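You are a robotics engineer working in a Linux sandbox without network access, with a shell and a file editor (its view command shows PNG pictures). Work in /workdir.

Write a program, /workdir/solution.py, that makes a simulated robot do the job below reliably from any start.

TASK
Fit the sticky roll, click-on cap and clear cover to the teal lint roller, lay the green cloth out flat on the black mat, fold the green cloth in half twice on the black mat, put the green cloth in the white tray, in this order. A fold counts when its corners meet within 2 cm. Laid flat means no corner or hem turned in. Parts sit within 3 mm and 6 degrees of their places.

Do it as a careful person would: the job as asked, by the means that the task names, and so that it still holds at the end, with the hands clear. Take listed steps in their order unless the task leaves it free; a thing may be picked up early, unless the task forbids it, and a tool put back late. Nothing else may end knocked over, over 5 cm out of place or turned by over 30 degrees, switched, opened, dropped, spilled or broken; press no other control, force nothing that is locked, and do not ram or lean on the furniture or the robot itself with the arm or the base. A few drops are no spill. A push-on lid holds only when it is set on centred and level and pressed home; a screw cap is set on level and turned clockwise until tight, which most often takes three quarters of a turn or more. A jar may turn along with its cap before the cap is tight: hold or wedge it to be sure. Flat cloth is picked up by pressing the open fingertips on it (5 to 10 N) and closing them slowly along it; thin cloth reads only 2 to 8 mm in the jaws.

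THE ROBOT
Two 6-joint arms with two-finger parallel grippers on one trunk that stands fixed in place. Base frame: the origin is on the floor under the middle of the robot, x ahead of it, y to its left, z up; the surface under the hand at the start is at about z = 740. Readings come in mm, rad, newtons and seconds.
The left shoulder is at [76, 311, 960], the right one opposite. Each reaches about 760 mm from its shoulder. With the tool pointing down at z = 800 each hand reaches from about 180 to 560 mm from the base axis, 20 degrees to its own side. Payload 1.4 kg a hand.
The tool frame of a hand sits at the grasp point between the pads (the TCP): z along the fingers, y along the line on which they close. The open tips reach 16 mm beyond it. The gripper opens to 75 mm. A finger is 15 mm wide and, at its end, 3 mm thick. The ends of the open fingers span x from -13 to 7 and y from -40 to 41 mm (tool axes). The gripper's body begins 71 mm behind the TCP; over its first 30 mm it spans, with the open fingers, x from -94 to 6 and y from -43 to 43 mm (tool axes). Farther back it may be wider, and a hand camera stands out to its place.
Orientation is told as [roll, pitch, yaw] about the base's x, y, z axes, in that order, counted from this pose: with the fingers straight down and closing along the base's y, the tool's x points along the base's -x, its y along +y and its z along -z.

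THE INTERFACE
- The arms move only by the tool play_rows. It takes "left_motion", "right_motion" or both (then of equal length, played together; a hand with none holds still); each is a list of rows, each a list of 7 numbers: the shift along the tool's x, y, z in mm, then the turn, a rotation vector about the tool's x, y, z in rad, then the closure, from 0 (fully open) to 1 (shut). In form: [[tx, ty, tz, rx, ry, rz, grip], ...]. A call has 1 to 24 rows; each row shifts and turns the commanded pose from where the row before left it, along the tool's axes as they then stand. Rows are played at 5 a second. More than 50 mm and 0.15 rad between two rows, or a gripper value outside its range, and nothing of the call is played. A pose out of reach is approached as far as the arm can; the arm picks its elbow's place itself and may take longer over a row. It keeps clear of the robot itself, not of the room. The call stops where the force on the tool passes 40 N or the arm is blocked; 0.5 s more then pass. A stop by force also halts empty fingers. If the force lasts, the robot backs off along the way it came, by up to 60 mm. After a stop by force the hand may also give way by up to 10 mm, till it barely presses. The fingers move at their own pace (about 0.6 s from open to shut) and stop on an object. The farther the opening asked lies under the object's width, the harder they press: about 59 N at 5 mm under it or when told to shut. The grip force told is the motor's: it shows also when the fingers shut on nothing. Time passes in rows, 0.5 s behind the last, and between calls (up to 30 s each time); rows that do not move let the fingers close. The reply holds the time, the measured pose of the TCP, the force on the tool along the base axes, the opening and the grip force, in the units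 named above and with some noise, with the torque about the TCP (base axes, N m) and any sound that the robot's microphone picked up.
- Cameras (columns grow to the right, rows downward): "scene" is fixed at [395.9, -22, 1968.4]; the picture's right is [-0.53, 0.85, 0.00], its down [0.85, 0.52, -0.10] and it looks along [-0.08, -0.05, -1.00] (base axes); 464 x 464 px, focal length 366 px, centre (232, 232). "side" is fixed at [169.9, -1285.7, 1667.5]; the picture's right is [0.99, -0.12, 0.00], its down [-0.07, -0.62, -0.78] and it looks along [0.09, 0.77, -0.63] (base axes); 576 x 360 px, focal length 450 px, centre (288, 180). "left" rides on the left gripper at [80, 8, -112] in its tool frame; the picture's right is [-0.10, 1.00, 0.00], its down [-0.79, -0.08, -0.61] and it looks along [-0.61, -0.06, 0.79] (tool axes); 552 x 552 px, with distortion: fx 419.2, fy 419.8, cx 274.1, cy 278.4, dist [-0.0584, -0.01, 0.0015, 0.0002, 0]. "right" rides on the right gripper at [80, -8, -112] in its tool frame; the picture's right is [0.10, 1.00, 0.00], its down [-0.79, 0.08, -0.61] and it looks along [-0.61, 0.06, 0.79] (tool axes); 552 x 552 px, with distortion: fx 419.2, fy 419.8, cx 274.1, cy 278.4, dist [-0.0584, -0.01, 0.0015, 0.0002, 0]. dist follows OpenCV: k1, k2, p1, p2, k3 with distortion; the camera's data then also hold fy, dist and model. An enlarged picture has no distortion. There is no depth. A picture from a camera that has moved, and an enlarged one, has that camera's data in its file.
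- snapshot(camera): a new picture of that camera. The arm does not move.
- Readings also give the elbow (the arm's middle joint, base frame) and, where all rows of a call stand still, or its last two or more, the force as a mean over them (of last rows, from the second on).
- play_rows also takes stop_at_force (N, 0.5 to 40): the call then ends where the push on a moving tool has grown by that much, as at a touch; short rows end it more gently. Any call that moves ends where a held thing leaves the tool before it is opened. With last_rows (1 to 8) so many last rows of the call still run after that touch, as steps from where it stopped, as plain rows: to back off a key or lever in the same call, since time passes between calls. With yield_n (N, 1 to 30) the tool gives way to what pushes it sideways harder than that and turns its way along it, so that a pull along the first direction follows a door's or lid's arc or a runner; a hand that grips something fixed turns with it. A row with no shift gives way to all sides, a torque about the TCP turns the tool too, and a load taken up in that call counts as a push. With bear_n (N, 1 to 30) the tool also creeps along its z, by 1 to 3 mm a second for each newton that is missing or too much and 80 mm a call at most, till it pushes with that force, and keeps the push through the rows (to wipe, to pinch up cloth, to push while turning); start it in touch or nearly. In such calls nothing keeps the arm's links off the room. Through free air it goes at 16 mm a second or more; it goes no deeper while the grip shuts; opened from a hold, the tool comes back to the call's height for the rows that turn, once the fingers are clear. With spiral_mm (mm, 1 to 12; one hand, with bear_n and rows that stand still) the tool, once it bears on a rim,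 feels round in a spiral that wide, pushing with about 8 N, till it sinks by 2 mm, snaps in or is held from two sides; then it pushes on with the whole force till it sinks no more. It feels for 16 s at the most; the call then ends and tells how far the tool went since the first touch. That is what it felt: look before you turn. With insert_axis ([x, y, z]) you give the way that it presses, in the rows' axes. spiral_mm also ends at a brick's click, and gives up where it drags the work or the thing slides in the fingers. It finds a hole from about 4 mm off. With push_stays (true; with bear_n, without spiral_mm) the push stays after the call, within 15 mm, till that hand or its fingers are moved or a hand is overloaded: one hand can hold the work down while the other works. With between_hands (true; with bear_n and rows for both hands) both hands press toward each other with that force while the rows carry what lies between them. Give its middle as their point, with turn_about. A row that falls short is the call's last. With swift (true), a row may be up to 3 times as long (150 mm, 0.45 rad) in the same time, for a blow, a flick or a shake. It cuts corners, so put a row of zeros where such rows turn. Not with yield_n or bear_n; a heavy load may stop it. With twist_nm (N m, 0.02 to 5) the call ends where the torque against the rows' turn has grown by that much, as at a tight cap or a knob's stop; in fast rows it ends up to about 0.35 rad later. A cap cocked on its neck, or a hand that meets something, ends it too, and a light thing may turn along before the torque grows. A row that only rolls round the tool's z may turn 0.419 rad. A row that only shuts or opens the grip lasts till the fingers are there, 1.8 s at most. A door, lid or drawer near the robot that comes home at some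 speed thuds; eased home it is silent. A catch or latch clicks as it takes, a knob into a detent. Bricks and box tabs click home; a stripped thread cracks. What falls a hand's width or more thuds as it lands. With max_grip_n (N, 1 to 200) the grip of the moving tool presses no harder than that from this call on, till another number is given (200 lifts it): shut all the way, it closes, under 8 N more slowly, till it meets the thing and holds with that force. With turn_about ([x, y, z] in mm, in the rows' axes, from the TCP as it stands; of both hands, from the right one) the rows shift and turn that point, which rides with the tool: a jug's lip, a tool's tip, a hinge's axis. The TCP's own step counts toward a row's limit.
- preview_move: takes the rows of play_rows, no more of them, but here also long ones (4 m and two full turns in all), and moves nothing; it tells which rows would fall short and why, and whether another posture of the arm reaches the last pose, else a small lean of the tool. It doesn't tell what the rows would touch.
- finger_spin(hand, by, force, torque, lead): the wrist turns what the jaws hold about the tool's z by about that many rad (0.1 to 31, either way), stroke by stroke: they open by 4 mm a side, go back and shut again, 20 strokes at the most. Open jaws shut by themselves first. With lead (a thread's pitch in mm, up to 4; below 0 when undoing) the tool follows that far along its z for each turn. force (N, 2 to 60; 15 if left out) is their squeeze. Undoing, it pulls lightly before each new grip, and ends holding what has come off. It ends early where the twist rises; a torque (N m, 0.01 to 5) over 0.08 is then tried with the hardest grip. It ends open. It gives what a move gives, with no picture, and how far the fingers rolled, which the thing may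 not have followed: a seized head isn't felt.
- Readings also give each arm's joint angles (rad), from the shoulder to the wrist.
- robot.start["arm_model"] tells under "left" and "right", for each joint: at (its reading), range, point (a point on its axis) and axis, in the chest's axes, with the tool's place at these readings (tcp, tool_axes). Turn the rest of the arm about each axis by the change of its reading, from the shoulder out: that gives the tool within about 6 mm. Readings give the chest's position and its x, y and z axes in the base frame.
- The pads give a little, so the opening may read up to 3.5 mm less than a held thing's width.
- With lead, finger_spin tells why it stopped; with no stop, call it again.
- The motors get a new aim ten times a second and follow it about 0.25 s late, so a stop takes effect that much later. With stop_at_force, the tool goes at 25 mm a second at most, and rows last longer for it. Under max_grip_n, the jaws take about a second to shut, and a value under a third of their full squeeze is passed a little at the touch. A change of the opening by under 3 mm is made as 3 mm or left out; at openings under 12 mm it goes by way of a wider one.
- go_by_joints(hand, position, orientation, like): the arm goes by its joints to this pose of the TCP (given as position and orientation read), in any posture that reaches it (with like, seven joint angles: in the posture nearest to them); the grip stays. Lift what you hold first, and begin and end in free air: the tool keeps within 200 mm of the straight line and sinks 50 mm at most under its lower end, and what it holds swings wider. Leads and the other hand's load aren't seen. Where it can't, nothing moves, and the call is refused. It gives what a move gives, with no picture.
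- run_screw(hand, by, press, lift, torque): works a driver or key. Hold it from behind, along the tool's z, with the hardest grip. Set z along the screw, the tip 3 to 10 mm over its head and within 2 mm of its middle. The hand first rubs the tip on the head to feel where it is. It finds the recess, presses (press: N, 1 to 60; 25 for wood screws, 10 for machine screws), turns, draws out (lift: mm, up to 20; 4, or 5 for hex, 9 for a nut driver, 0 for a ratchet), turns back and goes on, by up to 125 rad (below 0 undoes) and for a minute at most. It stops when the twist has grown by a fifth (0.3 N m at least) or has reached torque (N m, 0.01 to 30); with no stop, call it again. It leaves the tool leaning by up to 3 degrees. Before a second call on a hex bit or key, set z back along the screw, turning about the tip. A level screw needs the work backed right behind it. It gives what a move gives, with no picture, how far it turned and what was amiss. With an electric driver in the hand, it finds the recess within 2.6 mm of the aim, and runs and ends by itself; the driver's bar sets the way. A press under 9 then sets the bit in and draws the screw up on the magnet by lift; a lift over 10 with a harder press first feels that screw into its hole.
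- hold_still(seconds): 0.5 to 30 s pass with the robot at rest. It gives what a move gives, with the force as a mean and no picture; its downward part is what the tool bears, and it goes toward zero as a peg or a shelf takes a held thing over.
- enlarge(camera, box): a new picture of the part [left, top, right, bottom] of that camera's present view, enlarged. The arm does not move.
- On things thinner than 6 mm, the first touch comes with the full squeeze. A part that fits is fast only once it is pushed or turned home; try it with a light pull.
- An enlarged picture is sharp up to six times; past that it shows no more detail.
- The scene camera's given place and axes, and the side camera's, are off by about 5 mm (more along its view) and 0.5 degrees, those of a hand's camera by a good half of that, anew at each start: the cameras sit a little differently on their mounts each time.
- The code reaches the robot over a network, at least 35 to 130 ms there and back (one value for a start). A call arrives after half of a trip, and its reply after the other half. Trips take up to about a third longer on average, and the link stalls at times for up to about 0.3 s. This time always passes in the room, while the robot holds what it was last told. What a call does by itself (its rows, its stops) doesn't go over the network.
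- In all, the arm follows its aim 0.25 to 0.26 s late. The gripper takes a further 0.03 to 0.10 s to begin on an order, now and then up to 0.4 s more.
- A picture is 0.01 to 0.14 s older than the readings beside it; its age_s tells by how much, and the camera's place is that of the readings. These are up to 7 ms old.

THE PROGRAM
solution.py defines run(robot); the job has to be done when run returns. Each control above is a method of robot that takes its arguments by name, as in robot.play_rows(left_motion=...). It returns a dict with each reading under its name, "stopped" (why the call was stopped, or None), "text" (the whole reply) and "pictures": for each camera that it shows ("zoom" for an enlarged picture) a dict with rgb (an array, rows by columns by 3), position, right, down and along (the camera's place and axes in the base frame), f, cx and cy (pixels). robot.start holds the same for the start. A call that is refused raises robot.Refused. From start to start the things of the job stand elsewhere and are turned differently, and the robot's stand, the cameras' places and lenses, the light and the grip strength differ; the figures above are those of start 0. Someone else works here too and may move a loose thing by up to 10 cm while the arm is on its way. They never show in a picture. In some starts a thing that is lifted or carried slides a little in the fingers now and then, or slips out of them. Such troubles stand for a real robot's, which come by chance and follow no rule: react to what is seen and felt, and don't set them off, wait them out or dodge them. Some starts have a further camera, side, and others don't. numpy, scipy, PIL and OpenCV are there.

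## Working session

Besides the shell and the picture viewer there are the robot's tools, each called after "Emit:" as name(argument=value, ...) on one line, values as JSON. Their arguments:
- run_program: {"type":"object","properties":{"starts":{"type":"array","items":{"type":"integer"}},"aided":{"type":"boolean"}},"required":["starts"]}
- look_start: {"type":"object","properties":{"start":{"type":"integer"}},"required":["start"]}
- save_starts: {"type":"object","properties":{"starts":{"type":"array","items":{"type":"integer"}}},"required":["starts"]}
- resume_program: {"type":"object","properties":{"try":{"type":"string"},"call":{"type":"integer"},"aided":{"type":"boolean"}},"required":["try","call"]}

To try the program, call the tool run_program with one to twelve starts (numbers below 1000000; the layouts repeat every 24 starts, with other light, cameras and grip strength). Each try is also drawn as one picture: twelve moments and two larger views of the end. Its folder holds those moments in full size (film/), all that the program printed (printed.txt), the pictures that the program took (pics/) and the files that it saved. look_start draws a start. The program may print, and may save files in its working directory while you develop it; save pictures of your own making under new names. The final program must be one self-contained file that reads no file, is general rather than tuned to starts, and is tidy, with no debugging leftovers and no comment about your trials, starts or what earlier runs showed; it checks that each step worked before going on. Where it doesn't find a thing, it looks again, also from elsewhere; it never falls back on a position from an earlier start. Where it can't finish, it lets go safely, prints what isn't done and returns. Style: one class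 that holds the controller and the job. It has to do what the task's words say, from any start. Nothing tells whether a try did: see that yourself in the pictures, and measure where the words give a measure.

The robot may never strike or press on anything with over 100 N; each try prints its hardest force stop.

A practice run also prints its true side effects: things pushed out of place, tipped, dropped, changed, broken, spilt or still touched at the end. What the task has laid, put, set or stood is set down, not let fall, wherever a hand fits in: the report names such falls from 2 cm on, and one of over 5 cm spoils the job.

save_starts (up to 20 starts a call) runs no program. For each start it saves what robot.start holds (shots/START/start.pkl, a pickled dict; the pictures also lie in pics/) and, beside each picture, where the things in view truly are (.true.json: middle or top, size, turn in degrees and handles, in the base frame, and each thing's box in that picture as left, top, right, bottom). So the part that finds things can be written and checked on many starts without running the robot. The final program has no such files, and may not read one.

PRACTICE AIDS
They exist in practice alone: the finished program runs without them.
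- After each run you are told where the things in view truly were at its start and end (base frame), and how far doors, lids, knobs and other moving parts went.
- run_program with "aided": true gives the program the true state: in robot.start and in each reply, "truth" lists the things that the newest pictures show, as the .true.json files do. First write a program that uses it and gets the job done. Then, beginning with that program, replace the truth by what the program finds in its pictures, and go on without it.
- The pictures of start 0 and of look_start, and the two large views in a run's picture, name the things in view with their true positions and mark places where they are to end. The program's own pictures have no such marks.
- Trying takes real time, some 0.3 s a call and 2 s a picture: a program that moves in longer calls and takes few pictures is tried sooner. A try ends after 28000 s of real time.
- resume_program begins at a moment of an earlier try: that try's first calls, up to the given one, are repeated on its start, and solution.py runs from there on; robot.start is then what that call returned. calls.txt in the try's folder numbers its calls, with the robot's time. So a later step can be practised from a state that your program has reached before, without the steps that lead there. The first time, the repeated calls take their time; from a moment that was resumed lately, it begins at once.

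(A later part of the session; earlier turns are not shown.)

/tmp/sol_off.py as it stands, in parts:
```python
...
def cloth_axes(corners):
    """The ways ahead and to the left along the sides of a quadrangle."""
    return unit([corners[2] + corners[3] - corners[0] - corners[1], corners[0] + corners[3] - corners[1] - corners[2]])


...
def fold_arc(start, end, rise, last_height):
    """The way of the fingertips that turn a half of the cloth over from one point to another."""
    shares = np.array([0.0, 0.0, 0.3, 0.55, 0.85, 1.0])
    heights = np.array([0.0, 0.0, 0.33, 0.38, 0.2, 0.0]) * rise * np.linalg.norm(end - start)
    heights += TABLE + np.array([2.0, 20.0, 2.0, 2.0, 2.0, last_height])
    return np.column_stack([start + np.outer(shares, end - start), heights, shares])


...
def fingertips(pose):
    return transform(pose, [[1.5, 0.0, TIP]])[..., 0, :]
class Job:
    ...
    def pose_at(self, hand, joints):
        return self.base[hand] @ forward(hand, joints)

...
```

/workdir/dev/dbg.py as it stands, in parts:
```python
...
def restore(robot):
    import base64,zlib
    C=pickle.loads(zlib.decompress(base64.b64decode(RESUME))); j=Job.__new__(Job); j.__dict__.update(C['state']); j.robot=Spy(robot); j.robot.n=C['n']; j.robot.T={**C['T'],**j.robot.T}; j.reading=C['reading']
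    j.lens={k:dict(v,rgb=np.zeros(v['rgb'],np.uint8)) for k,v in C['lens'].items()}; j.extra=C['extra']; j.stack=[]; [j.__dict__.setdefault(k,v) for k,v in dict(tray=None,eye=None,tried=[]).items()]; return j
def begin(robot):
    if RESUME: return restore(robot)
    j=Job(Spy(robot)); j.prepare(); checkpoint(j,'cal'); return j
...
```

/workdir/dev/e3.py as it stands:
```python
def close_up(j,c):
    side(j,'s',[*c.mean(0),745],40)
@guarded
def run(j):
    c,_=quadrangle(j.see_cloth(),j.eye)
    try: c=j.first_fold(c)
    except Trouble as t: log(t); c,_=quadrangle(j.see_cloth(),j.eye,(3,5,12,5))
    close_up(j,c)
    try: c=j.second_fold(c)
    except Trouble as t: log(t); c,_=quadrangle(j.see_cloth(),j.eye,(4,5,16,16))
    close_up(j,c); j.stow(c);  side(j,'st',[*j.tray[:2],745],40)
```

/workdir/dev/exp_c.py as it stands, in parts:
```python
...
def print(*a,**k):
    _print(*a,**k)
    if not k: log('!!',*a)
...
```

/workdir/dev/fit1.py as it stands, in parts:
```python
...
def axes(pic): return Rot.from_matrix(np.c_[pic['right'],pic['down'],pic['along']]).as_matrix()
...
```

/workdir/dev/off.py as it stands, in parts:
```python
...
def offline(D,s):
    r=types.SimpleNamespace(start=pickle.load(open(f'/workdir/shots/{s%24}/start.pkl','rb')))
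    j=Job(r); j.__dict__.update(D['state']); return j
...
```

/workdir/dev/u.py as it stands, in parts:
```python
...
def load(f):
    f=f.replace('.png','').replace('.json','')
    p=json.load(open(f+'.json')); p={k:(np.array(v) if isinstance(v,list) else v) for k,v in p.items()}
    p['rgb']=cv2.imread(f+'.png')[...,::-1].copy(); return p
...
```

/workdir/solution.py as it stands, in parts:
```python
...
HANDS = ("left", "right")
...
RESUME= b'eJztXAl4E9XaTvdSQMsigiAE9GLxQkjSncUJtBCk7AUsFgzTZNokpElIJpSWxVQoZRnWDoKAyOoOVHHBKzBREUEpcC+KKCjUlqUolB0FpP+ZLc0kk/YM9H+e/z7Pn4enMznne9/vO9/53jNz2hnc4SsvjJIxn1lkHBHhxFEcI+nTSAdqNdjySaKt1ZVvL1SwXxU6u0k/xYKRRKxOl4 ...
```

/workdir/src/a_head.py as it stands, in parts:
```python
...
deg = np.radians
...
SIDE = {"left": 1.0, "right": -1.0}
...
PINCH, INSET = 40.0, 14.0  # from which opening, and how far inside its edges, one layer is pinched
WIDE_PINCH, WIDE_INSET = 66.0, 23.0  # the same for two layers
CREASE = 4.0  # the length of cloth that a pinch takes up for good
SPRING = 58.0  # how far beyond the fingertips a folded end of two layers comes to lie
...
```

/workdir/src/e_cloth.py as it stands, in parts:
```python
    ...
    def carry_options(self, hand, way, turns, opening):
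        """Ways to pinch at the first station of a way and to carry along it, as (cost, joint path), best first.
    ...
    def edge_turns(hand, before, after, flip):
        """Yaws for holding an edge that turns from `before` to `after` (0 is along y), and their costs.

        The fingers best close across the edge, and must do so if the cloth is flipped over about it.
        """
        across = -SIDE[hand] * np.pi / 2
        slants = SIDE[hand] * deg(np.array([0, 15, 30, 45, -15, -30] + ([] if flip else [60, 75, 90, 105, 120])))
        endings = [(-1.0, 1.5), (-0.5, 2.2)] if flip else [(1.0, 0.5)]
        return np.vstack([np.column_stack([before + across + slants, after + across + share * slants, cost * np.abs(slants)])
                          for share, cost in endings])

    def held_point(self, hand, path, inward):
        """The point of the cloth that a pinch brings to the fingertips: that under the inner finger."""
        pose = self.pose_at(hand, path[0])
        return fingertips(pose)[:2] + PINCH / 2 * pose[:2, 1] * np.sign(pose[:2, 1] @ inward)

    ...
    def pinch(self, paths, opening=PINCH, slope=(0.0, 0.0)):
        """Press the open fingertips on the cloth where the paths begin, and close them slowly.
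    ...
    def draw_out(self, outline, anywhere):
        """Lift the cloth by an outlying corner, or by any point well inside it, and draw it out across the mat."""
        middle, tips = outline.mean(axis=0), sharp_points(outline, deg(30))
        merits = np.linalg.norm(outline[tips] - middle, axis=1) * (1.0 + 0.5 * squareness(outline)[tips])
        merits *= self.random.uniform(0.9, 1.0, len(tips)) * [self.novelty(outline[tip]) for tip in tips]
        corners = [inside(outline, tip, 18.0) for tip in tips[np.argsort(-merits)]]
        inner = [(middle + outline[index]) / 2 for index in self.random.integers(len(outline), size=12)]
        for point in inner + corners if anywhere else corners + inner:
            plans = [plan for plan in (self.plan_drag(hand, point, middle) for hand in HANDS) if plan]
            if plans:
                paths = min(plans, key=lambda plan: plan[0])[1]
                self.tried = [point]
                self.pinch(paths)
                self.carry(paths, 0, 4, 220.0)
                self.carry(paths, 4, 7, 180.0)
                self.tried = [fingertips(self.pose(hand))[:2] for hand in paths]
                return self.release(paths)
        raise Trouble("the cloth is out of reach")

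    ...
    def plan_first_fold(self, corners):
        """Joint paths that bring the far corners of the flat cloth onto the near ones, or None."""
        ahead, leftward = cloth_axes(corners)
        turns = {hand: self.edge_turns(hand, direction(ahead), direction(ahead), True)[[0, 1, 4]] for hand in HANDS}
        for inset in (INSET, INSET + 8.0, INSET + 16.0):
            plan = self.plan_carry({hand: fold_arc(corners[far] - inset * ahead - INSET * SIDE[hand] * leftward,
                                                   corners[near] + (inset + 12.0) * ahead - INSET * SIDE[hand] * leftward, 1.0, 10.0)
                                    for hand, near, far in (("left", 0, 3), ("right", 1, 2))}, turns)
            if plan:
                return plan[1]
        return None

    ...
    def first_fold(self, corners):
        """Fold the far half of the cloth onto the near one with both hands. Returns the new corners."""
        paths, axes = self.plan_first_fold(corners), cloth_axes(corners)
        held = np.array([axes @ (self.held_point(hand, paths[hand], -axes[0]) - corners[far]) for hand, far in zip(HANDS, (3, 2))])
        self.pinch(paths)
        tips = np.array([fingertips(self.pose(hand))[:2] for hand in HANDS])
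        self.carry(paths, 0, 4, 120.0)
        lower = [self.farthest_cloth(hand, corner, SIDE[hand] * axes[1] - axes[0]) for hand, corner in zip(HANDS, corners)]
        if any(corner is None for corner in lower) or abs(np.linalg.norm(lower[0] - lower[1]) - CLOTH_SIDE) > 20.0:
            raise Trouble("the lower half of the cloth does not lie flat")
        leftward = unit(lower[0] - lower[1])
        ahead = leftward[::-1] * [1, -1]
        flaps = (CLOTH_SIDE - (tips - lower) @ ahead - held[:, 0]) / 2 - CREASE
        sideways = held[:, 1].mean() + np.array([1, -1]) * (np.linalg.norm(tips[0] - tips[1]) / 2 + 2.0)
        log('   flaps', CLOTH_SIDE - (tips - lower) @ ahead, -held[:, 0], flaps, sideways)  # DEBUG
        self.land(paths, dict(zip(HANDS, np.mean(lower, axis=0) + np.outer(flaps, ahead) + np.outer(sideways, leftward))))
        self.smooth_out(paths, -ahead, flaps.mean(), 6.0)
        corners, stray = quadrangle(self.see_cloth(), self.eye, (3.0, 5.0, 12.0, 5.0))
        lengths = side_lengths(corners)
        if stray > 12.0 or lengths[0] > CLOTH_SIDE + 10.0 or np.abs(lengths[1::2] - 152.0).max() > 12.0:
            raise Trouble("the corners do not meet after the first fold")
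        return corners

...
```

```bash
cd /workdir; python3 dev/cl_view.py '035*' 3; cat dev/off.py dev/u.py | head -80; ls runs/035_start23 runs/035_start23/film
```

```text
import sys,glob,pickle,types,time
from u import tile,save
src=''.join(open(f).read() for f in sorted(glob.glob('/workdir/src/[a-y]_*.py')))
open('/tmp/sol_off.py','w').write(src); exec(compile(src,'/tmp/sol_off.py','exec'))
np.set_printoptions(precision=2,suppress=True,linewidth=200)
def offline(D,s):
    r=types.SimpleNamespace(start=pickle.load(open(f'/workdir/shots/{s%24}/start.pkl','rb')))
    j=Job(r); j.__dict__.update(D['state']); return j
def runs(pat): return [(int(f.split('start')[1].split('/')[0]),f) for f in sorted(glob.glob('/workdir/runs/'+pat))]
def mark(im,px,c,r=1,k=1):
    for q in np.reshape(px,(-1,2)):
        if np.isfinite(q).all() and abs(q).max()<5000: cv2.circle(im,(int(q[0]*k),int(q[1]*k)),r,c,-1)
NAMES={'roller':'teal lint roller','roll':'sticky roll','cap':'click-on cap','cover':'clear cover'}
def tomine(j,T,p):
    m=np.array(T['black mat']['top']); return (np.array(p)-m)@turn(2,j.mat[2]).T+[j.mat[0],j.mat[1],740]
def overlay(v,items,k=1,gain=1.4):
    im=cv2.resize(np.clip(v['rgb']*gain,0,255).astype(np.uint8),None,fx=k,fy=k)
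    for g,p,*b in items: mark(im,project(v,transform(p,seen_outline(v,g,p,*b)[0])),(255,0,0),1,k)
    return im if v['camera']=='scene' else im[::-1,::-1].copy()
import json, numpy as np, cv2, glob
np.set_printoptions(precision=2,suppress=True,linewidth=170)
def load(f):
    f=f.replace('.png','').replace('.json','')
    p=json.load(open(f+'.json')); p={k:(np.array(v) if isinstance(v,list) else v) for k,v in p.items()}
    p['rgb']=cv2.imread(f+'.png')[...,::-1].copy(); return p
def proj(p,X):
    X=np.asarray(X,float)-p['position']
    z=X@p['along']; x=X@p['right']/z; y=X@p['down']/z
    if 'dist' in p:
        k1,k2,p1,p2,k3=p['dist']; r2=x*x+y*y; d=1+k1*r2+k2*r2*r2
        x,y=x*d+2*p1*x*y+p2*(r2+2*x*x),y*d+p1*(r2+2*y*y)+2*p2*x*y
    return np.stack([p['cx']+p['f']*x,p['cy']+p.get('fy',p['f'])*y],-1)
def dots(im,uv,c=(255,0,0)):
    for u,v in uv:
        if 0<=u<im.shape[1] and 0<=v<im.shape[0]: im[int(v),int(u)]=c
def save(f,im): cv2.imwrite(f,np.ascontiguousarray(im[...,::-1]))
def tile(f,ims,cols):
    H=max(i.shape[0] for i in ims);W=max(i.shape[1] for i in ims); rows=(len(ims)+cols-1)//cols
    M=np.zeros((rows*H,cols*W,3),np.uint8)
    for k,i in enumerate(ims):
        if i.ndim==2: i=np.dstack([i]*3)
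        r,c=divmod(k,cols); M[r*H:r*H+i.shape[0],c*W:c*W+i.shape[1]]=i
    save(f,M)
def truth(s):
    T={}
    for f in glob.glob(f'/workdir/shots/{s}/pics/*.true.json'):
        for t in json.load(open(f))['things']: T[t['name']]=t
    return T
def rect(c,sx,sy,z,n=300):
    t=np.linspace(-1,1,n); o=np.ones(n)
    P=np.vstack([np.c_[t,o],np.c_[t,-o],np.c_[o,t],np.c_[-o,t]])*[sx/2,sy/2]+c[:2]
    return np.c_[P,np.full(len(P),z)]
def circ(c,r,z,n=120):
    a=np.linspace(0,2*np.pi,n); return np.c_[c[0]+r*np.cos(a),c[1]+r*np.sin(a),np.full(n,z)]
runs/035_start23:
calls.txt
ck_f1.pkl
ck_f2.pkl
ck_see227.pkl
ck_see249.pkl
ck_see274.pkl
ck_see299.pkl
data.pkl
film
film.png
log.txt
pics
printed.txt
solution.py

runs/035_start23/film:
00_0s.png
01_34s.png
02_63s.png
03_87s.png
04_116s.png
05_151s.png
06_180s.png
07_229s.png
08_288s.png
09_360s.png
10_447s.png
11_535s.png
```

View /workdir/dev/t.png

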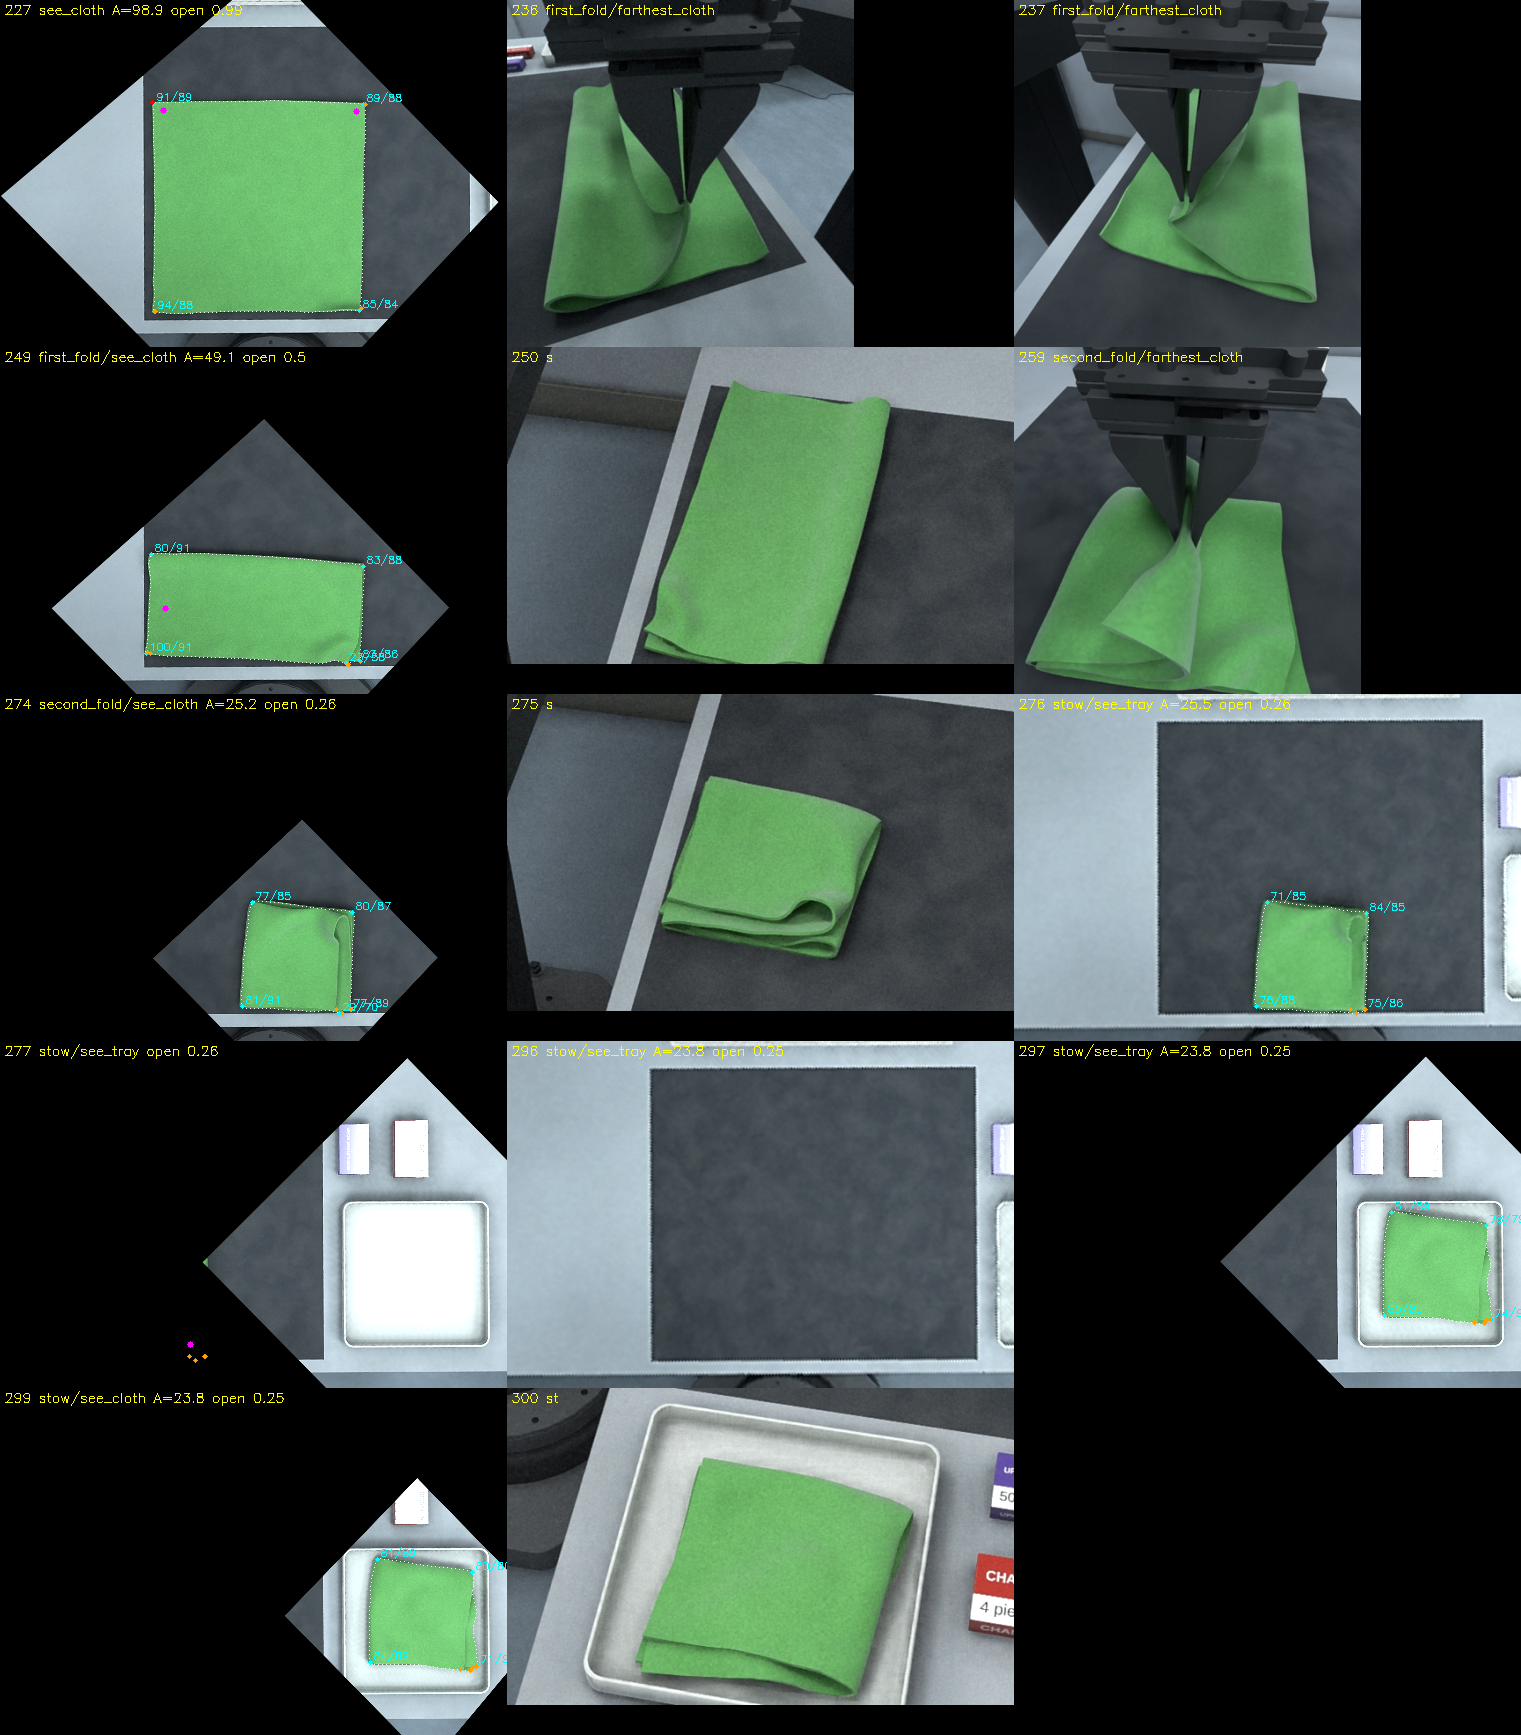

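```bash
cd /workdir; python3 dev/folds.py '0[23]*' | grep -v ' ST ' | cut -c1-190 | sed 's/_start/_/; s/A=.*sides//'
```

```text
028_1 #267 F1 up-low [[14, -7, 3], [6, 4, 3]] w [(2.8, [-90, 4]), (3.1, [89, 16])] drag [[5, 3], [9, -4]]  [316, 157, 320, 158] stray 3.4 ok
028_1 #283 F2 2D 236 3D 236 [[1, -60, 13], [7, -56, 14], [21, -56, 17], [-29, 174, 2]] w 3.1  [248, 211, 323, 57] stray 59.9 et after the second fold
028_1 #381 F1 up-low [[14, -5, 7], [22, -1, 4]] w [(2.8, [-91, 8]), (2.2, [89, 21])] drag [[10, 3], [10, -4]]  [314, 163, 322, 157] stray 5.1 eet after the first fold
028_1 #537 F1 up-low [[2, -5, 7], [20, -3, 13]] w [(3.4, [-88, 4]), (2.0, [92, 29])] drag [[0, -3], [9, -4]]  [321, 159, 319, 154] stray 9.4 ok
028_1 #554 F2 2D 38 3D 38 [[16, -12, 6], [-1, -8, 2], [-6, 2, 6], [-8, 18, 8]] w 3.6  [168, 164, 156, 168] stray 11.6 et after the second fold
028_1 #781 F1 up-low [[8, -2, 7], [8, 7, 4]] w [(3.1, [-89, 4]), (2.8, [90, 25])] drag [[14, 4], [9, -2]]  [316, 157, 320, 156] stray 3.0 ok
028_1 #798 F2 2D 264 3D 264 [[0, -70, 13], [7, -58, 18], [18, -66, 16], [-25, 194, 5]] w 2.5  [267, 207, 327, 51] stray 56.0 et after the second fold
028_1 #864 F1 up-low [[17, 1, 0], [16, 6, 19]] w [(2.2, [-86, 4]), (3.4, [78, 24])] drag [[7, -2], [13, -4]]  [314, 156, 320, 158] stray 4.1 ok
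028_1 #881 F2 2D 27 3D 28 [[-7, -2, 4], [2, 2, 13], [-10, 7, 19], [14, -6, 11]] w 7.6  [158, 157, 157, 160] stray 6.9 ok
028_5 #267 F1 up-low [[12, -2, 12], [9, 5, 13]] w [(3.2, [-77, 33]), (3.2, [87, 5])] drag [[8, 6], [3, -3]]  [315, 157, 320, 156] stray 2.9 ok
028_5 #283 F2 2D 16 3D 20 [[-6, -1, 5], [-4, 3, 10], [6, -8, 10], [4, 5, 20]] w 6.0  [162, 155, 156, 159] stray 7.3 ok
030_1 #281 F1 up-low [[12, -7, 3], [10, 3, 4]] w [(2.5, [-90, 4]), (2.5, [89, 16])] drag [[4, 1], [9, -6]]  [314, 158, 320, 157] stray 2.5 ok
031_1 #268 F1 up-low [[-5, 1, 14], [-2, 4, 13]] w [(3.4, [-90, 5]), (3.1, [89, 17])] drag [[4, 3], [7, -4]]  [316, 152, 320, 154] stray 4.0 ok
032_1 #268 F1 up-low [[-3, -3, 13], [0, 0, 8]] w [(3.1, [-90, 4]), (3.1, [89, 17])] drag [[5, 4], [3, -2]]  [314, 152, 322, 155] stray 4.0 ok
033_1 #268 F1 up-low [[-5, -2, 14], [-3, 2, 11]] w [(3.1, [-90, 5]), (3.1, [89, 16])] drag [[5, 4], [3, -2]]  [314, 153, 322, 155] stray 4.2 ok
033_1 #285 F2 2D 9 3D 11 [[2, 2, 2], [-4, 2, 5], [0, -6, 10], [4, 2, 13]] w 8.7  [164, 154, 162, 162] stray 5.8 ok
034_12 #251 F1 up-low [[4, -1, 14], [-4, 1, 12]] w [(3.2, [-91, 13]), (2.9, [88, 12])] drag [[-1, -1], [4, -4]]  [319, 157, 321, 157] stray 5.5 ok
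034_12 #268 F2 2D 11 3D 15 [[-1, 1, 2], [-5, 2, 11], [3, -6, 13], [2, 4, 16]] w 8.4  [160, 158, 157, 159] stray 5.1 ok
034_23 #244 F1 up-low [[-1, -7, 26], [3, 12, 2]] w [(2.3, [-60, 34]), (2.3, [58, 25])] drag [[14, 5], [6, -1]]  [316, 144, 321, 155] stray 5.4 ok
034_23 #259 F2 2D 29 3D 40 [[-4, -10, 9], [-3, 2, 10], [1, -8, 13], [6, 17, 37]] w 6.6  [166, 144, 162, 160] stray 8.7 ok
034_6 #304 F1 up-low [[9, 3, 14], [-5, 9, 9]] w [(3.0, [-89, 20]), (1.9, [87, 22])] drag [[0, -1], [7, -9]]  [317, 153, 322, 161] stray 6.6 eet after the first fold
034_6 #369 F1 up-low [[0, 0, 16], [1, 8, 14]] w [(3.0, [-88, 16]), (3.0, [88, 26])] drag [[1, 1], [1, -2]]  [314, 151, 325, 153] stray 4.9 ok
034_6 #386 F2 2D 22 3D 25 [[7, -6, 4], [0, 0, 6], [-5, -8, 8], [-1, 14, 17]] w 7.2  [164, 160, 158, 163] stray 5.6 ok
034_9 #360 F1 up-low [[-23, -2, 14], [-11, 6, 10]] w [(3.0, [-61, 33]), (2.0, [44, 29])] drag [[20, 8], [13, 4]]  [316, 156, 322, 162] stray 6.1 eet after the first fold
035_23 #249 F1 up-low [[1, 4, 10], [-5, 18, 0]] w [(2.0, [-75, 42]), (2.0, [72, 38])] drag [[13, 5], [4, -2]]  [319, 152, 321, 156] stray 4.8 ok
035_23 #274 F2 2D 23 3D 25 [[2, -8, 6], [-4, 4, 8], [2, 14, 17], [2, -10, 12]] w 8.2  [165, 150, 157, 163] stray 5.8 ok
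```

```bash
cd /workdir; cat dev/dry.py; cat dev/hem.py; cat > /tmp/p1.py <<'E'
import sys; sys.path.insert(0,'/workdir/dev')
from off import *
C=pickle.load(open('/workdir/runs/035_start23/ck_see227.pkl','rb')); j=offline(C,23); j.reading=C['reading']
for x0 in (300,313,325):
  corners=np.array([[x0,76],[x0,-238],[x0+314,-238],[x0+314,76.]])
  ahead,leftward=cloth_axes(corners)
  for sl in (0,4,8,15):
    for inset in (14,22,30,38,46):
        out=[]
        for hand,near,far in (("left",0,3),("right",1,2)):
            a=-SIDE[hand]*np.pi/2; s=SIDE[hand]*deg(sl)
            o=j.carry_options(hand,fold_arc(corners[far]-inset*ahead-INSET*SIDE[hand]*leftward,corners[near]+(inset+12)*ahead-INSET*SIDE[hand]*leftward,1.0,10.0),np.array([[a+s,a-s,0]]),40)
            out.append(None if not o else round(np.degrees(np.arccos(-j.pose_at(hand,o[0][1][0])[2,2]))))
        print(x0,sl,inset,out,end=' | ')
    print()
E
python3 /tmp/p1.py
```

```text
"""Kinematic dry run of solution.py from its embedded checkpoint; scene pictures come from a stored view. usage: dry.py run tag"""
import sys,os,pickle,types,time,numpy as np
os.makedirs('/tmp/dry',exist_ok=True)
D=pickle.load(open(f'/workdir/runs/{sys.argv[1]}/data.pkl','rb')); V=[v for v in D['v'] if any(v['tag'].startswith(a) for a in sys.argv[2:])]
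os.chdir('/tmp/dry'); S=types.ModuleType('s'); exec(compile(open('/workdir/solution.py').read(),'/workdir/solution.py','exec'),S.__dict__)
import base64,zlib
C=pickle.loads(zlib.decompress(base64.b64decode(S.RESUME)))
class R:
    Refused=ValueError
    def __init__(s): s.start=dict(C['reading']); s.r=dict(C['reading']); s.P={h:S.forward(h,C['state']['aim'][h]) for h in S.HANDS}
    def play_rows(s,**k):
        for h in S.HANDS:
            rows=k.get(h+'_motion')
            if rows is None: continue
            assert 0<len(rows)<=24
            for r in rows:
                assert np.linalg.norm(r[:3])<=50 and np.linalg.norm(r[3:6])<=.15 and 0<=r[6]<=1,r
                s.P[h]=s.P[h]@S.small_pose(np.array(r[:6]))
            s.r[h+'_position']=s.P[h][:3,3]; s.r[h+'_orientation']=S.Rotation.from_matrix(s.P[h][:3,:3]@S.TOOL_DOWN).as_euler('xyz'); s.r[h+'_gripper_width']=max(3,75*(1-r[6])); n=len(rows)
        s.r['time']+=.2*n+.5; return dict(s.r,stopped=None,text='time')
    def go_by_joints(s,**k): return dict(s.r,stopped=None,text='time')
    hold_still=go_by_joints
    def enlarge(s,**k): return dict(s.r,stopped=None,text='time',pictures=dict(zoom=dict(rgb=V[0]['rgb'])))
cnt=[0]
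def look(j,cam,pts=None):
    v=dict(V[min(cnt[0]//2,len(V)-1)]); cnt[0]+=cam=='scene'; S.VIEWS.append(v); return v
S.Job.look=look; t=time.time(); S.run(R()); print(open('log.txt').read(),'cpu',time.time()-t)
from cl_view import *
def shade(v,o):
    t=unit(np.roll(o,-4,0)-np.roll(o,4,0)); n=t[:,::-1]*[-1,1]; g=v['rgb'][...,1].astype(np.float32); d=np.arange(-3,16.1,1)
    P=sample(g,project(v,np.insert(o[:,None]+d[:,None]*n[:,None],2,742,axis=-1)),0.)
    return ndimage.uniform_filter1d(P,9,axis=0,mode='wrap')
ims=[]
for run,tags in [('034_start9',[225,253,309,325,360,470,498,565]),('034_start6',[239,253,334,386]),('034_start23',[209,259]),('028_start1',[216,345,570,584])]:
  for s,f in runs(run+'/data.pkl'):
    D=pickle.load(open(f,'rb')); j=offline(D,s)
    for v in D['v']:
        if v['camera']=='scene' and 'pose' in v and 'see_cloth' in v['tag'] and int(v['tag'].split()[0]) in tags:
            o=cloth_outline(v,j.mat[:2]+TABLE_LOW,j.mat[:2]+TABLE_HIGH); P=shade(v,o); r=P[:,6:8].mean(1)/P[:,14:17].mean(1)
            p,px=plan_of(j,v,low=(o.min(0)+o.max(0))/2-[180,240],size=(360,480),step=1.)
            g=p[...,1].astype(float); m=np.median(g[(p[...,1]>1.3*p[...,2])]); p=np.dstack([np.clip((g/m-.65)*500,0,255)]*3).astype(np.uint8)
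            n=unit(np.roll(o,-4,0)-np.roll(o,4,0))[:,::-1]*[-1,1]
            for q,x in zip((o-6*n)[::3],r[::3]): a=np.clip((1-x)/.12,-1,1); mark(p,px(q),(int(255*max(a,0)),int(255*(1-abs(a))),int(255*max(-a,0))),2)
            ims.append(p[::-1,::-1].copy())
tile('dev/t.png',ims[:16],4)
300 0 14 [None, None] | 300 0 22 [None, None] | 300 0 30 [40, 32] | 300 0 38 [36, 12] | 300 0 46 [28, 4] | 
300 4 14 [44, None] | 300 4 22 [40, 40] | 300 4 30 [36, 24] | 300 4 38 [32, 12] | 300 4 46 [28, 4] | 
300 8 14 [40, 40] | 300 8 22 [36, 28] | 300 8 30 [32, 20] | 300 8 38 [28, 12] | 300 8 46 [24, 8] | 
300 15 14 [36, 28] | 300 15 22 [32, 20] | 300 15 30 [28, 16] | 300 15 38 [24, 12] | 300 15 46 [24, 8] | 
313 0 14 [None, None] | 313 0 22 [None, None] | 313 0 30 [None, None] | 313 0 38 [44, None] | 313 0 46 [40, 24] | 
313 4 14 [None, None] | 313 4 22 [None, None] | 313 4 30 [44, None] | 313 4 38 [36, 32] | 313 4 46 [32, 20] | 
313 8 14 [44, None] | 313 8 22 [44, None] | 313 8 30 [40, 32] | 313 8 38 [36, 24] | 313 8 46 [32, 16] | 
313 15 14 [40, 36] | 313 15 22 [36, 32] | 313 15 30 [32, 24] | 313 15 38 [32, 20] | 313 15 46 [28, 16] | 
325 0 14 [None, None] | 325 0 22 [None, None] | 325 0 30 [None, None] | 325 0 38 [None, None] | 325 0 46 [None, None] | 
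325 4 14 [None, None] | 325 4 22 [None, None] | 325 4 30 [None, None] | 325 4 38 [44, None] | 325 4 46 [40, None] | 
325 8 14 [None, None] | 325 8 22 [None, None] | 325 8 30 [44, None] | 325 8 38 [40, 40] | 325 8 46 [36, 28] | 
325 15 14 [44, None] | 325 15 22 [40, 40] | 325 15 30 [36, 32] | 325 15 38 [36, 28] | 325 15 46 [32, 24] | 
```

```bash
cd /workdir; cat > build.sh <<'E'
#!/bin/bash
# usage: build.sh [experiment file [checkpoints...]]
cd /workdir
if [ -n "$1" ]; then cat src/[a-y]_*.py dev/dbg.py "$1" > solution.py; shift
 python3 - "$@" >> solution.py <<'P'
import sys,base64,zlib,pickle
R={}
for f in sys.argv[1:]:
    b=open(f,'rb').read(); C=pickle.loads(b); R[tuple(C['reading']['left_position'])+tuple(C['reading']['right_position'])+(C['reading']['time'],)]=base64.b64encode(zlib.compress(b)); print(f,'resume at call',C['n'],file=sys.stderr)
print('RESUMES=',R)
P
else cat src/[a-z]_*.py > solution.py; fi
python3 -m py_compile solution.py && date
E
python3 - <<'E'
import re
p='/workdir/dev/dbg.py'; s=open(p).read()
s=s.replace("C=pickle.loads(zlib.decompress(base64.b64decode(RESUME)));","r=robot.start; key=min(RESUMES,key=lambda k: np.abs(np.subtract(k,[*r['left_position'],*r['right_position'],r['time']])).sum() if 'left_position' in r else abs(k[-1]-r['time'])); C=pickle.loads(zlib.decompress(base64.b64decode(RESUMES[key])));")
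s=s.replace("if RESUME: return","if RESUMES: return")
open(p,'w').write(s)
p='/workdir/dev/dry.py'; s=open(p).read()
s=s.replace("S.RESUME)","list(S.RESUMES.values())[0])")
open(p,'w').write(s)
p='/workdir/src/e_cloth.py'; s=open(p).read()
s=s.replace("True)[[0, 1, 4]] for hand in HANDS}","True)[[0]] for hand in HANDS}")
s=s.replace("for inset in (INSET, INSET + 8.0, INSET + 16.0):","for inset in (46.0, 54.0, 62.0):")
s=s.replace("sideways = held[:, 1].mean() + np.array","sideways = held[:, 1].mean() - 5.0 + np.array")
open(p,'w').write(s)
E
cat dev/tr_asm.py dev/tr_cl.py dev/e3.py > dev/exp_c.py; ./build.sh dev/exp_c.py runs/034_start23/ck_see225.pkl runs/028_start1/ck_see248.pkl; python3 dev/dry.py 035_start23 227 | tail -8 | cut -c1-200
```

```text
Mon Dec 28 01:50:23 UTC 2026
  File "/workdir/solution.py", line 1954, in g
    try: r=f(self,*a,**k)
           ~^^^^^^^^^^^^^
  File "/workdir/solution.py", line 1547, in see_tray
    raise Trouble("the tray is not to be seen")
s.Trouble: the tray is not to be seen

 cpu 29.91619634628296runs/034_start23/ck_see225.pkl resume at call 225
runs/028_start1/ck_see248.pkl resume at call 248
Traceback (most recent call last):
  File "/workdir/solution.py", line 1875, in stow
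    self.see_tray()
    ~~~~~~~~~~~~~^^
  File "/workdir/solution.py", line 1954, in g
    try: r=f(self,*a,**k)
           ~^^^^^^^^^^^^^
  File "/workdir/solution.py", line 1547, in see_tray
    raise Trouble("the tray is not to be seen")
s.Trouble: the tray is not to be seen
```

Emit:
resume_program(try="034_start23", call=225, aided=true)

```text
start 23: the program ran to its end; ended at 538 s after 79 calls; force stops 0; side effects: none; picture: runs/036_start23/film.png
truly, at the start (base frame, mm): teal lint roller middle [520.0, 164.0, 832.0], turned 179.0 degrees; sticky roll middle [571.0, 309.0, 790.0], turned 5.0 degrees; clear cover middle [745.0, 131.0, 800.0], turned 163.0 degrees; click-on cap middle [568.0, 239.0, 746.0], turned 3.0 degrees; green cloth middle [377.0, 240.0, 762.0], its own corners [[288.0, 275.0, 742.0], [375.0, 197.0, 742.0], [309.0, 183.0, 761.0], [475.0, 364.0, 745.0]], 23% lying open; black mat top [525.0, -155.0, 740.0], turned -90.0 degrees; cloth tray top [435.0, -535.0, 744.0], turned -90.0 degrees
truly, at the end (base frame, mm): teal lint roller middle [429.0, 544.0, 832.0], turned -130.0 degrees; clear cover middle [431.0, 545.0, 874.0], turned -139.0 degrees; green cloth middle [448.0, -530.0, 758.0], its own corners [[366.0, -620.0, 764.0], [470.0, -611.0, 755.0], [501.0, -601.0, 751.0], [366.0, -599.0, 764.0]], 25% lying open; black mat top [525.0, -155.0, 740.0], turned -90.0 degrees; cloth tray top [435.0, -535.0, 744.0], turned -90.0 degrees; white tray middle [435.0, -535.0, 752.0], turned -90.0 degrees
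```

Emit:
resume_program(try="028_start1", call=248, aided=true)

```text
start 1: the program ran to its end; ended at 588 s after 80 calls; force stops 0; side effects: none; picture: runs/037_start1/film.png
truly, at the start (base frame, mm): teal lint roller middle [517.0, 256.0, 832.0], turned -90.0 degrees; sticky roll middle [554.0, 386.0, 790.0], turned -176.0 degrees; clear cover middle [763.0, 245.0, 800.0], turned -118.0 degrees; click-on cap middle [592.0, 293.0, 746.0], turned 97.0 degrees; green cloth middle [345.0, 325.0, 762.0], its own corners [[265.0, 375.0, 749.0], [332.0, 283.0, 741.0], [306.0, 234.0, 775.0], [436.0, 426.0, 742.0]], 23% lying open; black mat top [475.0, -55.0, 740.0], turned -90.0 degrees; cloth tray top [385.0, -435.0, 744.0], turned -90.0 degrees
truly, at the end (base frame, mm): teal lint roller middle [393.0, 582.0, 832.0], turned -44.0 degrees; clear cover middle [394.0, 583.0, 874.0], turned -67.0 degrees; green cloth middle [379.0, -435.0, 758.0], its own corners [[318.0, -523.0, 752.0], [387.0, -500.0, 750.0], [396.0, -511.0, 751.0], [307.0, -515.0, 755.0]], 24% lying open; black mat top [475.0, -55.0, 740.0], turned -90.0 degrees; cloth tray top [385.0, -435.0, 744.0], turned -90.0 degrees; white tray middle [385.0, -435.0, 752.0], turned -90.0 degrees
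```

```bash
cd /workdir; python3 dev/folds.py '03[67]*'; grep -hv tray runs/03[67]*/log.txt | cut -c1-200
```

```text
036_start23 #252 F1 up-low [[93, -1, 7], [91, 6, 3]] w [(2.7, [-90, 42]), (3.1, [90, 24])] drag [[15, 2], [16, -6]] A=48.8 sides [317, 151, 319, 157] stray 4.2 ok
036_start23 #278 F2 2D 107 3D 107 [[-45, -6, 9], [45, 0, 9], [51, -14, 13], [-50, 20, 10]] w 9.8 A=25.7 sides [167, 153, 161, 162] stray 7.5 ok
036_start23 #303 ST 2D 136 3D 137 [[-60, -13, 24], [44, -3, 15], [75, 7, 11], [-60, 8, 24]] w 5.9 A=24.3 sides [147, 168, 156, 154] stray 14.0 ok
037_start1 #275 F1 up-low [[90, -4, 9], [90, 2, 1]] w [(3.4, [-91, 4]), (3.1, [90, 4])] drag [[13, 2], [16, -5]] A=46.9 sides [318, 148, 320, 147] stray 4.1 ok
037_start1 #302 F2 2D 92 3D 92 [[-45, 4, 4], [41, 2, 8], [46, -10, 12], [-43, 4, 7]] w 16.8 A=23.9 sides [159, 143, 162, 156] stray 5.4 ok
037_start1 #327 ST 2D 89 3D 89 [[-34, -11, 12], [35, 12, 10], [44, 1, 11], [-45, -3, 15]] w 9.2 A=23.1 sides [152, 139, 162, 155] stray 7.9 ok
#234 t=406 r=15  pinch ['first_fold'] [('l', 2.7, [583, 60, 740], [-90, 42]), ('r', 3.1, [579, -224, 742], [90, 24])] [[333, -239, 756], [609, -237, 748], [588, 75, 752], [328, 78, 750]] open 0.91 top
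#235 t=409 r=23   carry 4 [(2.7, [402, 61, 783]), (3.1, [404, -219, 784])] [[333, -239, 756], [431, -232, 769], [413, 76, 799], [327, 77, 749]] open 0.49 top 799
#236 t=409 r=24   farthest left [324.   73.1]
#237 t=409 r=25   farthest right [ 325.4 -231.9]
   flaps [55.7 60.9] [65.8 66.2] [56.8 59.5] [ 140.  -148.1]
#238 t=412 r=31   carry 5 [(2.7, [387, 58, 753]), (3.1, [391, -225, 753])] [[334, -239, 756], [421, -237, 751], [398, 77, 769], [327, 77, 749]] open 0.5 top 769
#244 t=416 r=47  targets {'left': [381, 61], 'right': [385, -227]}
#245 t=418 r=50    opened [[333, -240, 756], [421, -235, 751], [414, 77, 753], [323, 76, 749]] open 0.5 top 762
#248 t=423 r=58  smoothed [[329, -241, 750], [420, -235, 753], [413, 77, 753], [320, 78, 746]] open 0.5 top 762
#252 t=429 r=64 FOLD1 [316, 152, 317, 157]
checkpoint f1 at call 252
#260 t=444 r=85  pinch ['second_fold'] [('r', 9.8, [385, 37, 742], [2, 7])] [[328, -236, 750], [420, -230, 753], [403, 43, 790], [340, 73, 764]] open 0.47 top 790
#261 t=448 r=96   carry 4 [(9.4, [392, -147, 793])] [[328, -233, 750], [418, -226, 756], [410, -145, 840], [353, -103, 797]] open 0.28 top 840
#262 t=448 r=97   farthest right [ 394.4 -235.6]
#263 t=450 r=102   carry 5 [(9.4, [392, -175, 761])] [[328, -233, 750], [416, -223, 765], [409, -174, 807], [349, -133, 771]] open 0.26 top 807
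#265 t=452 r=106  targets {'right': [393, -178]}
#266 t=454 r=110    opened [[328, -232, 750], [417, -225, 759], [418, -192, 805], [323, -198, 769]] open 0.26 top 805
#269 t=459 r=119  smoothed [[328, -232, 749], [416, -227, 749], [423, -241, 753], [322, -206, 751]] open 0.27 top 779
#275 t=473 r=137  patted [[327, -233, 749], [417, -227, 749], [423, -241, 753], [322, -207, 750]] open 0.27 top 778
#278 t=478 r=142 FOLD2 [164, 154, 158, 162]
checkpoint f2 at call 278
#287 t=501 r=176  pinch ['stow'] [('r', 5.9, [334, -205, 741], [46, 6])] [[329, -215, 769], [385, -214, 749], [388, -231, 751], [329, -208, 753]] open 0.22 top 784
#289 t=508 r=195   carry 4 [(5.1, [499, -459, 979])] [[487, -465, 1005], [537, -480, 964], [552, -494, 955], [492, -461, 989]] open 0.13 top 1005
#290 t=512 r=207   carry 8 [(5.5, [375, -593, 756])] [[369, -602, 784], [464, -607, 755], [495, -598, 751], [370, -596, 768]] open 0.23 top 784
#292 t=519 r=227  released [[363, -613, 778], [467, -607, 755], [498, -597, 751], [366, -596, 768]] open 0.25 top 781
#298 t=528 r=242  patted [[363, -618, 764], [467, -608, 755], [498, -598, 751], [363, -597, 764]] open 0.25 top 778
#303 t=532 r=256 STOWED
#257 t=457 r=16  pinch ['first_fold'] [('l', 3.4, [525, 142, 738], [-91, 4]), ('r', 3.1, [526, -147, 739], [90, 4])] [[275, -162, 753], [556, -161, 742], [553, 157, 744], [272, 155, 745]] open 0.94 to
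#258 t=461 r=25   carry 4 [(3.1, [351, 140, 783]), (3.1, [349, -145, 783])] [[275, -162, 753], [360, -159, 754], [369, 154, 758], [272, 155, 745]] open 0.49 top 799
#259 t=461 r=26   farthest left [271.  154.7]
#260 t=461 r=27   farthest right [ 270.3 -154.9]
   flaps [60.9 59.5] [66. 66.] [59.5 58.7] [ 140.9 -151.3]
#261 t=463 r=34   carry 5 [(3.4, [333, 137, 752]), (3.1, [332, -151, 752])] [[276, -162, 753], [363, -162, 750], [360, 154, 749], [273, 155, 745]] open 0.48 top 768
#267 t=468 r=46  targets {'left': [330, 141], 'right': [329, -152]}
#268 t=474 r=58    opened [[276, -162, 753], [369, -159, 749], [368, 152, 750], [273, 155, 745]] open 0.48 top 761
#271 t=479 r=66  smoothed [[272, -162, 749], [362, -160, 750], [362, 152, 753], [272, 156, 744]] open 0.48 top 761
#275 t=485 r=72 FOLD1 [316, 149, 318, 149]
checkpoint f1 at call 275
#283 t=500 r=88  pinch ['second_fold'] [('r', 16.8, [335, 117, 741], [0, 10])] [[270, -153, 749], [359, -152, 750], [358, 124, 761], [285, 154, 743]] open 0.44 top 775
#284 t=504 r=99   carry 4 [(7.8, [336, -71, 792])] [[270, -149, 749], [355, -149, 752], [360, -69, 809], [296, -29, 790]] open 0.25 top 824
#285 t=504 r=100   farthest right [ 336.8 -156.7]
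#286 t=506 r=105   carry 5 [(8.1, [339, -94, 762])] [[270, -149, 749], [354, -148, 758], [363, -92, 779], [299, -49, 764]] open 0.25 top 794
#289 t=508 r=110  targets {'right': [337, -99]}
#290 t=509 r=113    opened [[266, -152, 748], [351, -153, 757], [354, -115, 798], [270, -101, 785]] open 0.25 top 798
#293 t=514 r=124  smoothed [[265, -152, 744], [351, -154, 748], [356, -165, 752], [267, -151, 747]] open 0.26 top 778
#299 t=528 r=145  patted [[265, -152, 744], [351, -154, 748], [356, -165, 752], [267, -151, 747]] open 0.26 top 778
#302 t=532 r=150 FOLD2 [160, 145, 162, 158]
checkpoint f2 at call 302
#311 t=555 r=193  pinch ['stow'] [('r', 9.2, [294, -144, 742], [42, 4])] [[283, -165, 761], [332, -138, 746], [332, -153, 746], [279, -154, 776]] open 0.21 top 776
#313 t=561 r=229   carry 4 [(8.7, [452, -363, 975])] [[434, -383, 992], [483, -350, 962], [482, -360, 952], [432, -372, 1005]] open 0.15 top 1008
#314 t=565 r=244   carry 8 [(8.7, [329, -495, 754])] [[315, -516, 773], [365, -483, 748], [368, -497, 746], [314, -505, 787]] open 0.2 top 789
#316 t=568 r=252  released [[317, -521, 763], [382, -497, 749], [391, -509, 747], [309, -514, 772]] open 0.23 top 783
#322 t=576 r=266  patted [[318, -524, 752], [387, -501, 750], [396, -512, 751], [307, -516, 755]] open 0.24 top 778
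#327 t=580 r=282 STOWED
```

```bash
cd /workdir; python3 - <<'E'
p='/workdir/src/e_cloth.py'; s=open(p).read()
s=s.replace("True)[[0]] for hand in HANDS}","True)[[0, 1, 2]] for hand in HANDS}")
s=s.replace("[0, 15, 30, 45, -15, -30] +","[0, 8, 15, 30, 45, -15, -30] +")
s=s.replace("for inset in (46.0, 54.0, 62.0):","for inset in (F1_INSET,):")
s=s.replace("(inset + 12.0) * ahead - INSET * SIDE[hand] * leftward, 1.0, 10.0)","(inset + F1_PINCH / 2 - 8.0) * ahead - INSET * SIDE[hand] * leftward, 1.0, 10.0)")
s=s.replace("""(("left", 0, 3), ("right", 1, 2))}, turns)""","""(("left", 0, 3), ("right", 1, 2))}, turns, F1_PINCH)""")
s=s.replace("def held_point(self, hand, path, inward):","def held_point(self, hand, path, inward, opening=PINCH):").replace("return fingertips(pose)[:2] + PINCH / 2 *","return fingertips(pose)[:2] + opening / 2 *")
s=s.replace("self.held_point(hand, paths[hand], -axes[0])","self.held_point(hand, paths[hand], -axes[0], F1_PINCH)")
s=s.replace("""        self.pinch(paths)
        tips = np.array""","""        self.pinch(paths, F1_PINCH)
        tips = np.array""")
open(p,'w').write(s)
p='/workdir/src/a_head.py'; s=open(p).read()
s=s.replace("CREASE = 4.0","F1_PINCH, F1_INSET = 70.0, 30.0\nCREASE = 4.0")
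open(p,'w').write(s)
E
sed -i "s/; j.stow(c);.*//" dev/e3.py; cat dev/tr_asm.py dev/tr_cl.py dev/e3.py > dev/exp_c.py; ./build.sh dev/exp_c.py runs/034_start23/ck_see225.pkl runs/028_start1/ck_see248.pkl; python3 dev/dry.py 035_start23 227 | head -8 | cut -c1-200
```

```text
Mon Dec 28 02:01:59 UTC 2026
#225 t=392 r=0 SEE A=98.9 sides [310, 313, 318, 317] stray 4.3 [[317, -233, 756], [624, -240, 750], [627, 79, 742], [313, 76, 750]] open 0.99 top 756
#232 t=403 r=1  pinch ['first_fold'] [('l', 3, [564, 87, 675], [-71, 27]), ('r', 3, [567, -237, 685], [72, 22])] [[317, -233, 756], [624, -240, 750], [627, 79, 742], [313, 76, 750]] open 0.99 top 756
#233 t=406 r=1   carry 4 [(3, [402, 60, 792]), (3, [406, -219, 790])] [[317, -233, 756], [624, -240, 750], [627, 79, 742], [313, 76, 750]] open 0.99 top 756
#233 t=406 r=1   farthest left [311.1  76.4]
#233 t=406 r=1   farthest right [ 315.  -231.6]
   flaps [61.5 62.7] [63.6 64. ] [58.6 59.3] [ 160.3 -168.4]
#234 t=408 r=1   carry 5 [(3, [365, 85, 744]), (3, [374, -244, 750])] [[317, -233, 756], [624, -240, 750], [627, 79, 742], [313, 76, 750]] open 0.99 top 756
#237 t=410 r=1  targets {'left': [370, 83], 'right': [375, -245]}runs/034_start23/ck_see225.pkl resume at call 225
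runs/028_start1/ck_see248.pkl resume at call 248
```

Emit:
resume_program(try="034_start23", call=225, aided=true)

```text
start 23: the program ran to its end; ended at 497 s after 57 calls; force stops 0; side effects: none; picture: runs/038_start23/film.png
truly, at the start (base frame, mm): teal lint roller middle [520.0, 164.0, 832.0], turned 179.0 degrees; sticky roll middle [571.0, 309.0, 790.0], turned 5.0 degrees; clear cover middle [745.0, 131.0, 800.0], turned 163.0 degrees; click-on cap middle [568.0, 239.0, 746.0], turned 3.0 degrees; green cloth middle [377.0, 240.0, 762.0], its own corners [[288.0, 275.0, 742.0], [375.0, 197.0, 742.0], [309.0, 183.0, 761.0], [475.0, 364.0, 745.0]], 23% lying open; black mat top [525.0, -155.0, 740.0], turned -90.0 degrees; cloth tray top [435.0, -535.0, 744.0], turned -90.0 degrees
truly, at the end (base frame, mm): teal lint roller middle [429.0, 544.0, 832.0], turned -130.0 degrees; clear cover middle [431.0, 545.0, 874.0], turned -139.0 degrees; green cloth middle [407.0, -137.0, 752.0], its own corners [[324.0, -204.0, 750.0], [390.0, -223.0, 749.0], [420.0, -212.0, 756.0], [331.0, -188.0, 753.0]], 24% lying open; black mat top [525.0, -155.0, 740.0], turned -90.0 degrees; cloth tray top [435.0, -535.0, 744.0], turned -90.0 degrees; white tray middle [435.0, -535.0, 752.0], turned -90.0 degrees
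```

Emit:
resume_program(try="028_start1", call=248, aided=true)

```text
start 1: the program ran to its end; ended at 533 s after 53 calls; force stops 0; side effects: none; picture: runs/039_start1/film.png
truly, at the start (base frame, mm): teal lint roller middle [517.0, 256.0, 832.0], turned -90.0 degrees; sticky roll middle [554.0, 386.0, 790.0], turned -176.0 degrees; clear cover middle [763.0, 245.0, 800.0], turned -118.0 degrees; click-on cap middle [592.0, 293.0, 746.0], turned 97.0 degrees; green cloth middle [345.0, 325.0, 762.0], its own corners [[265.0, 375.0, 749.0], [332.0, 283.0, 741.0], [306.0, 234.0, 775.0], [436.0, 426.0, 742.0]], 23% lying open; black mat top [475.0, -55.0, 740.0], turned -90.0 degrees; cloth tray top [385.0, -435.0, 744.0], turned -90.0 degrees
truly, at the end (base frame, mm): teal lint roller middle [393.0, 582.0, 832.0], turned -44.0 degrees; clear cover middle [394.0, 583.0, 874.0], turned -67.0 degrees; green cloth middle [344.0, -77.0, 749.0], its own corners [[271.0, -149.0, 742.0], [259.0, -150.0, 747.0], [269.0, -155.0, 751.0], [275.0, -147.0, 754.0]], 27% lying open; black mat top [475.0, -55.0, 740.0], turned -90.0 degrees; cloth tray top [385.0, -435.0, 744.0], turned -90.0 degrees; white tray middle [385.0, -435.0, 752.0], turned -90.0 degrees
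```

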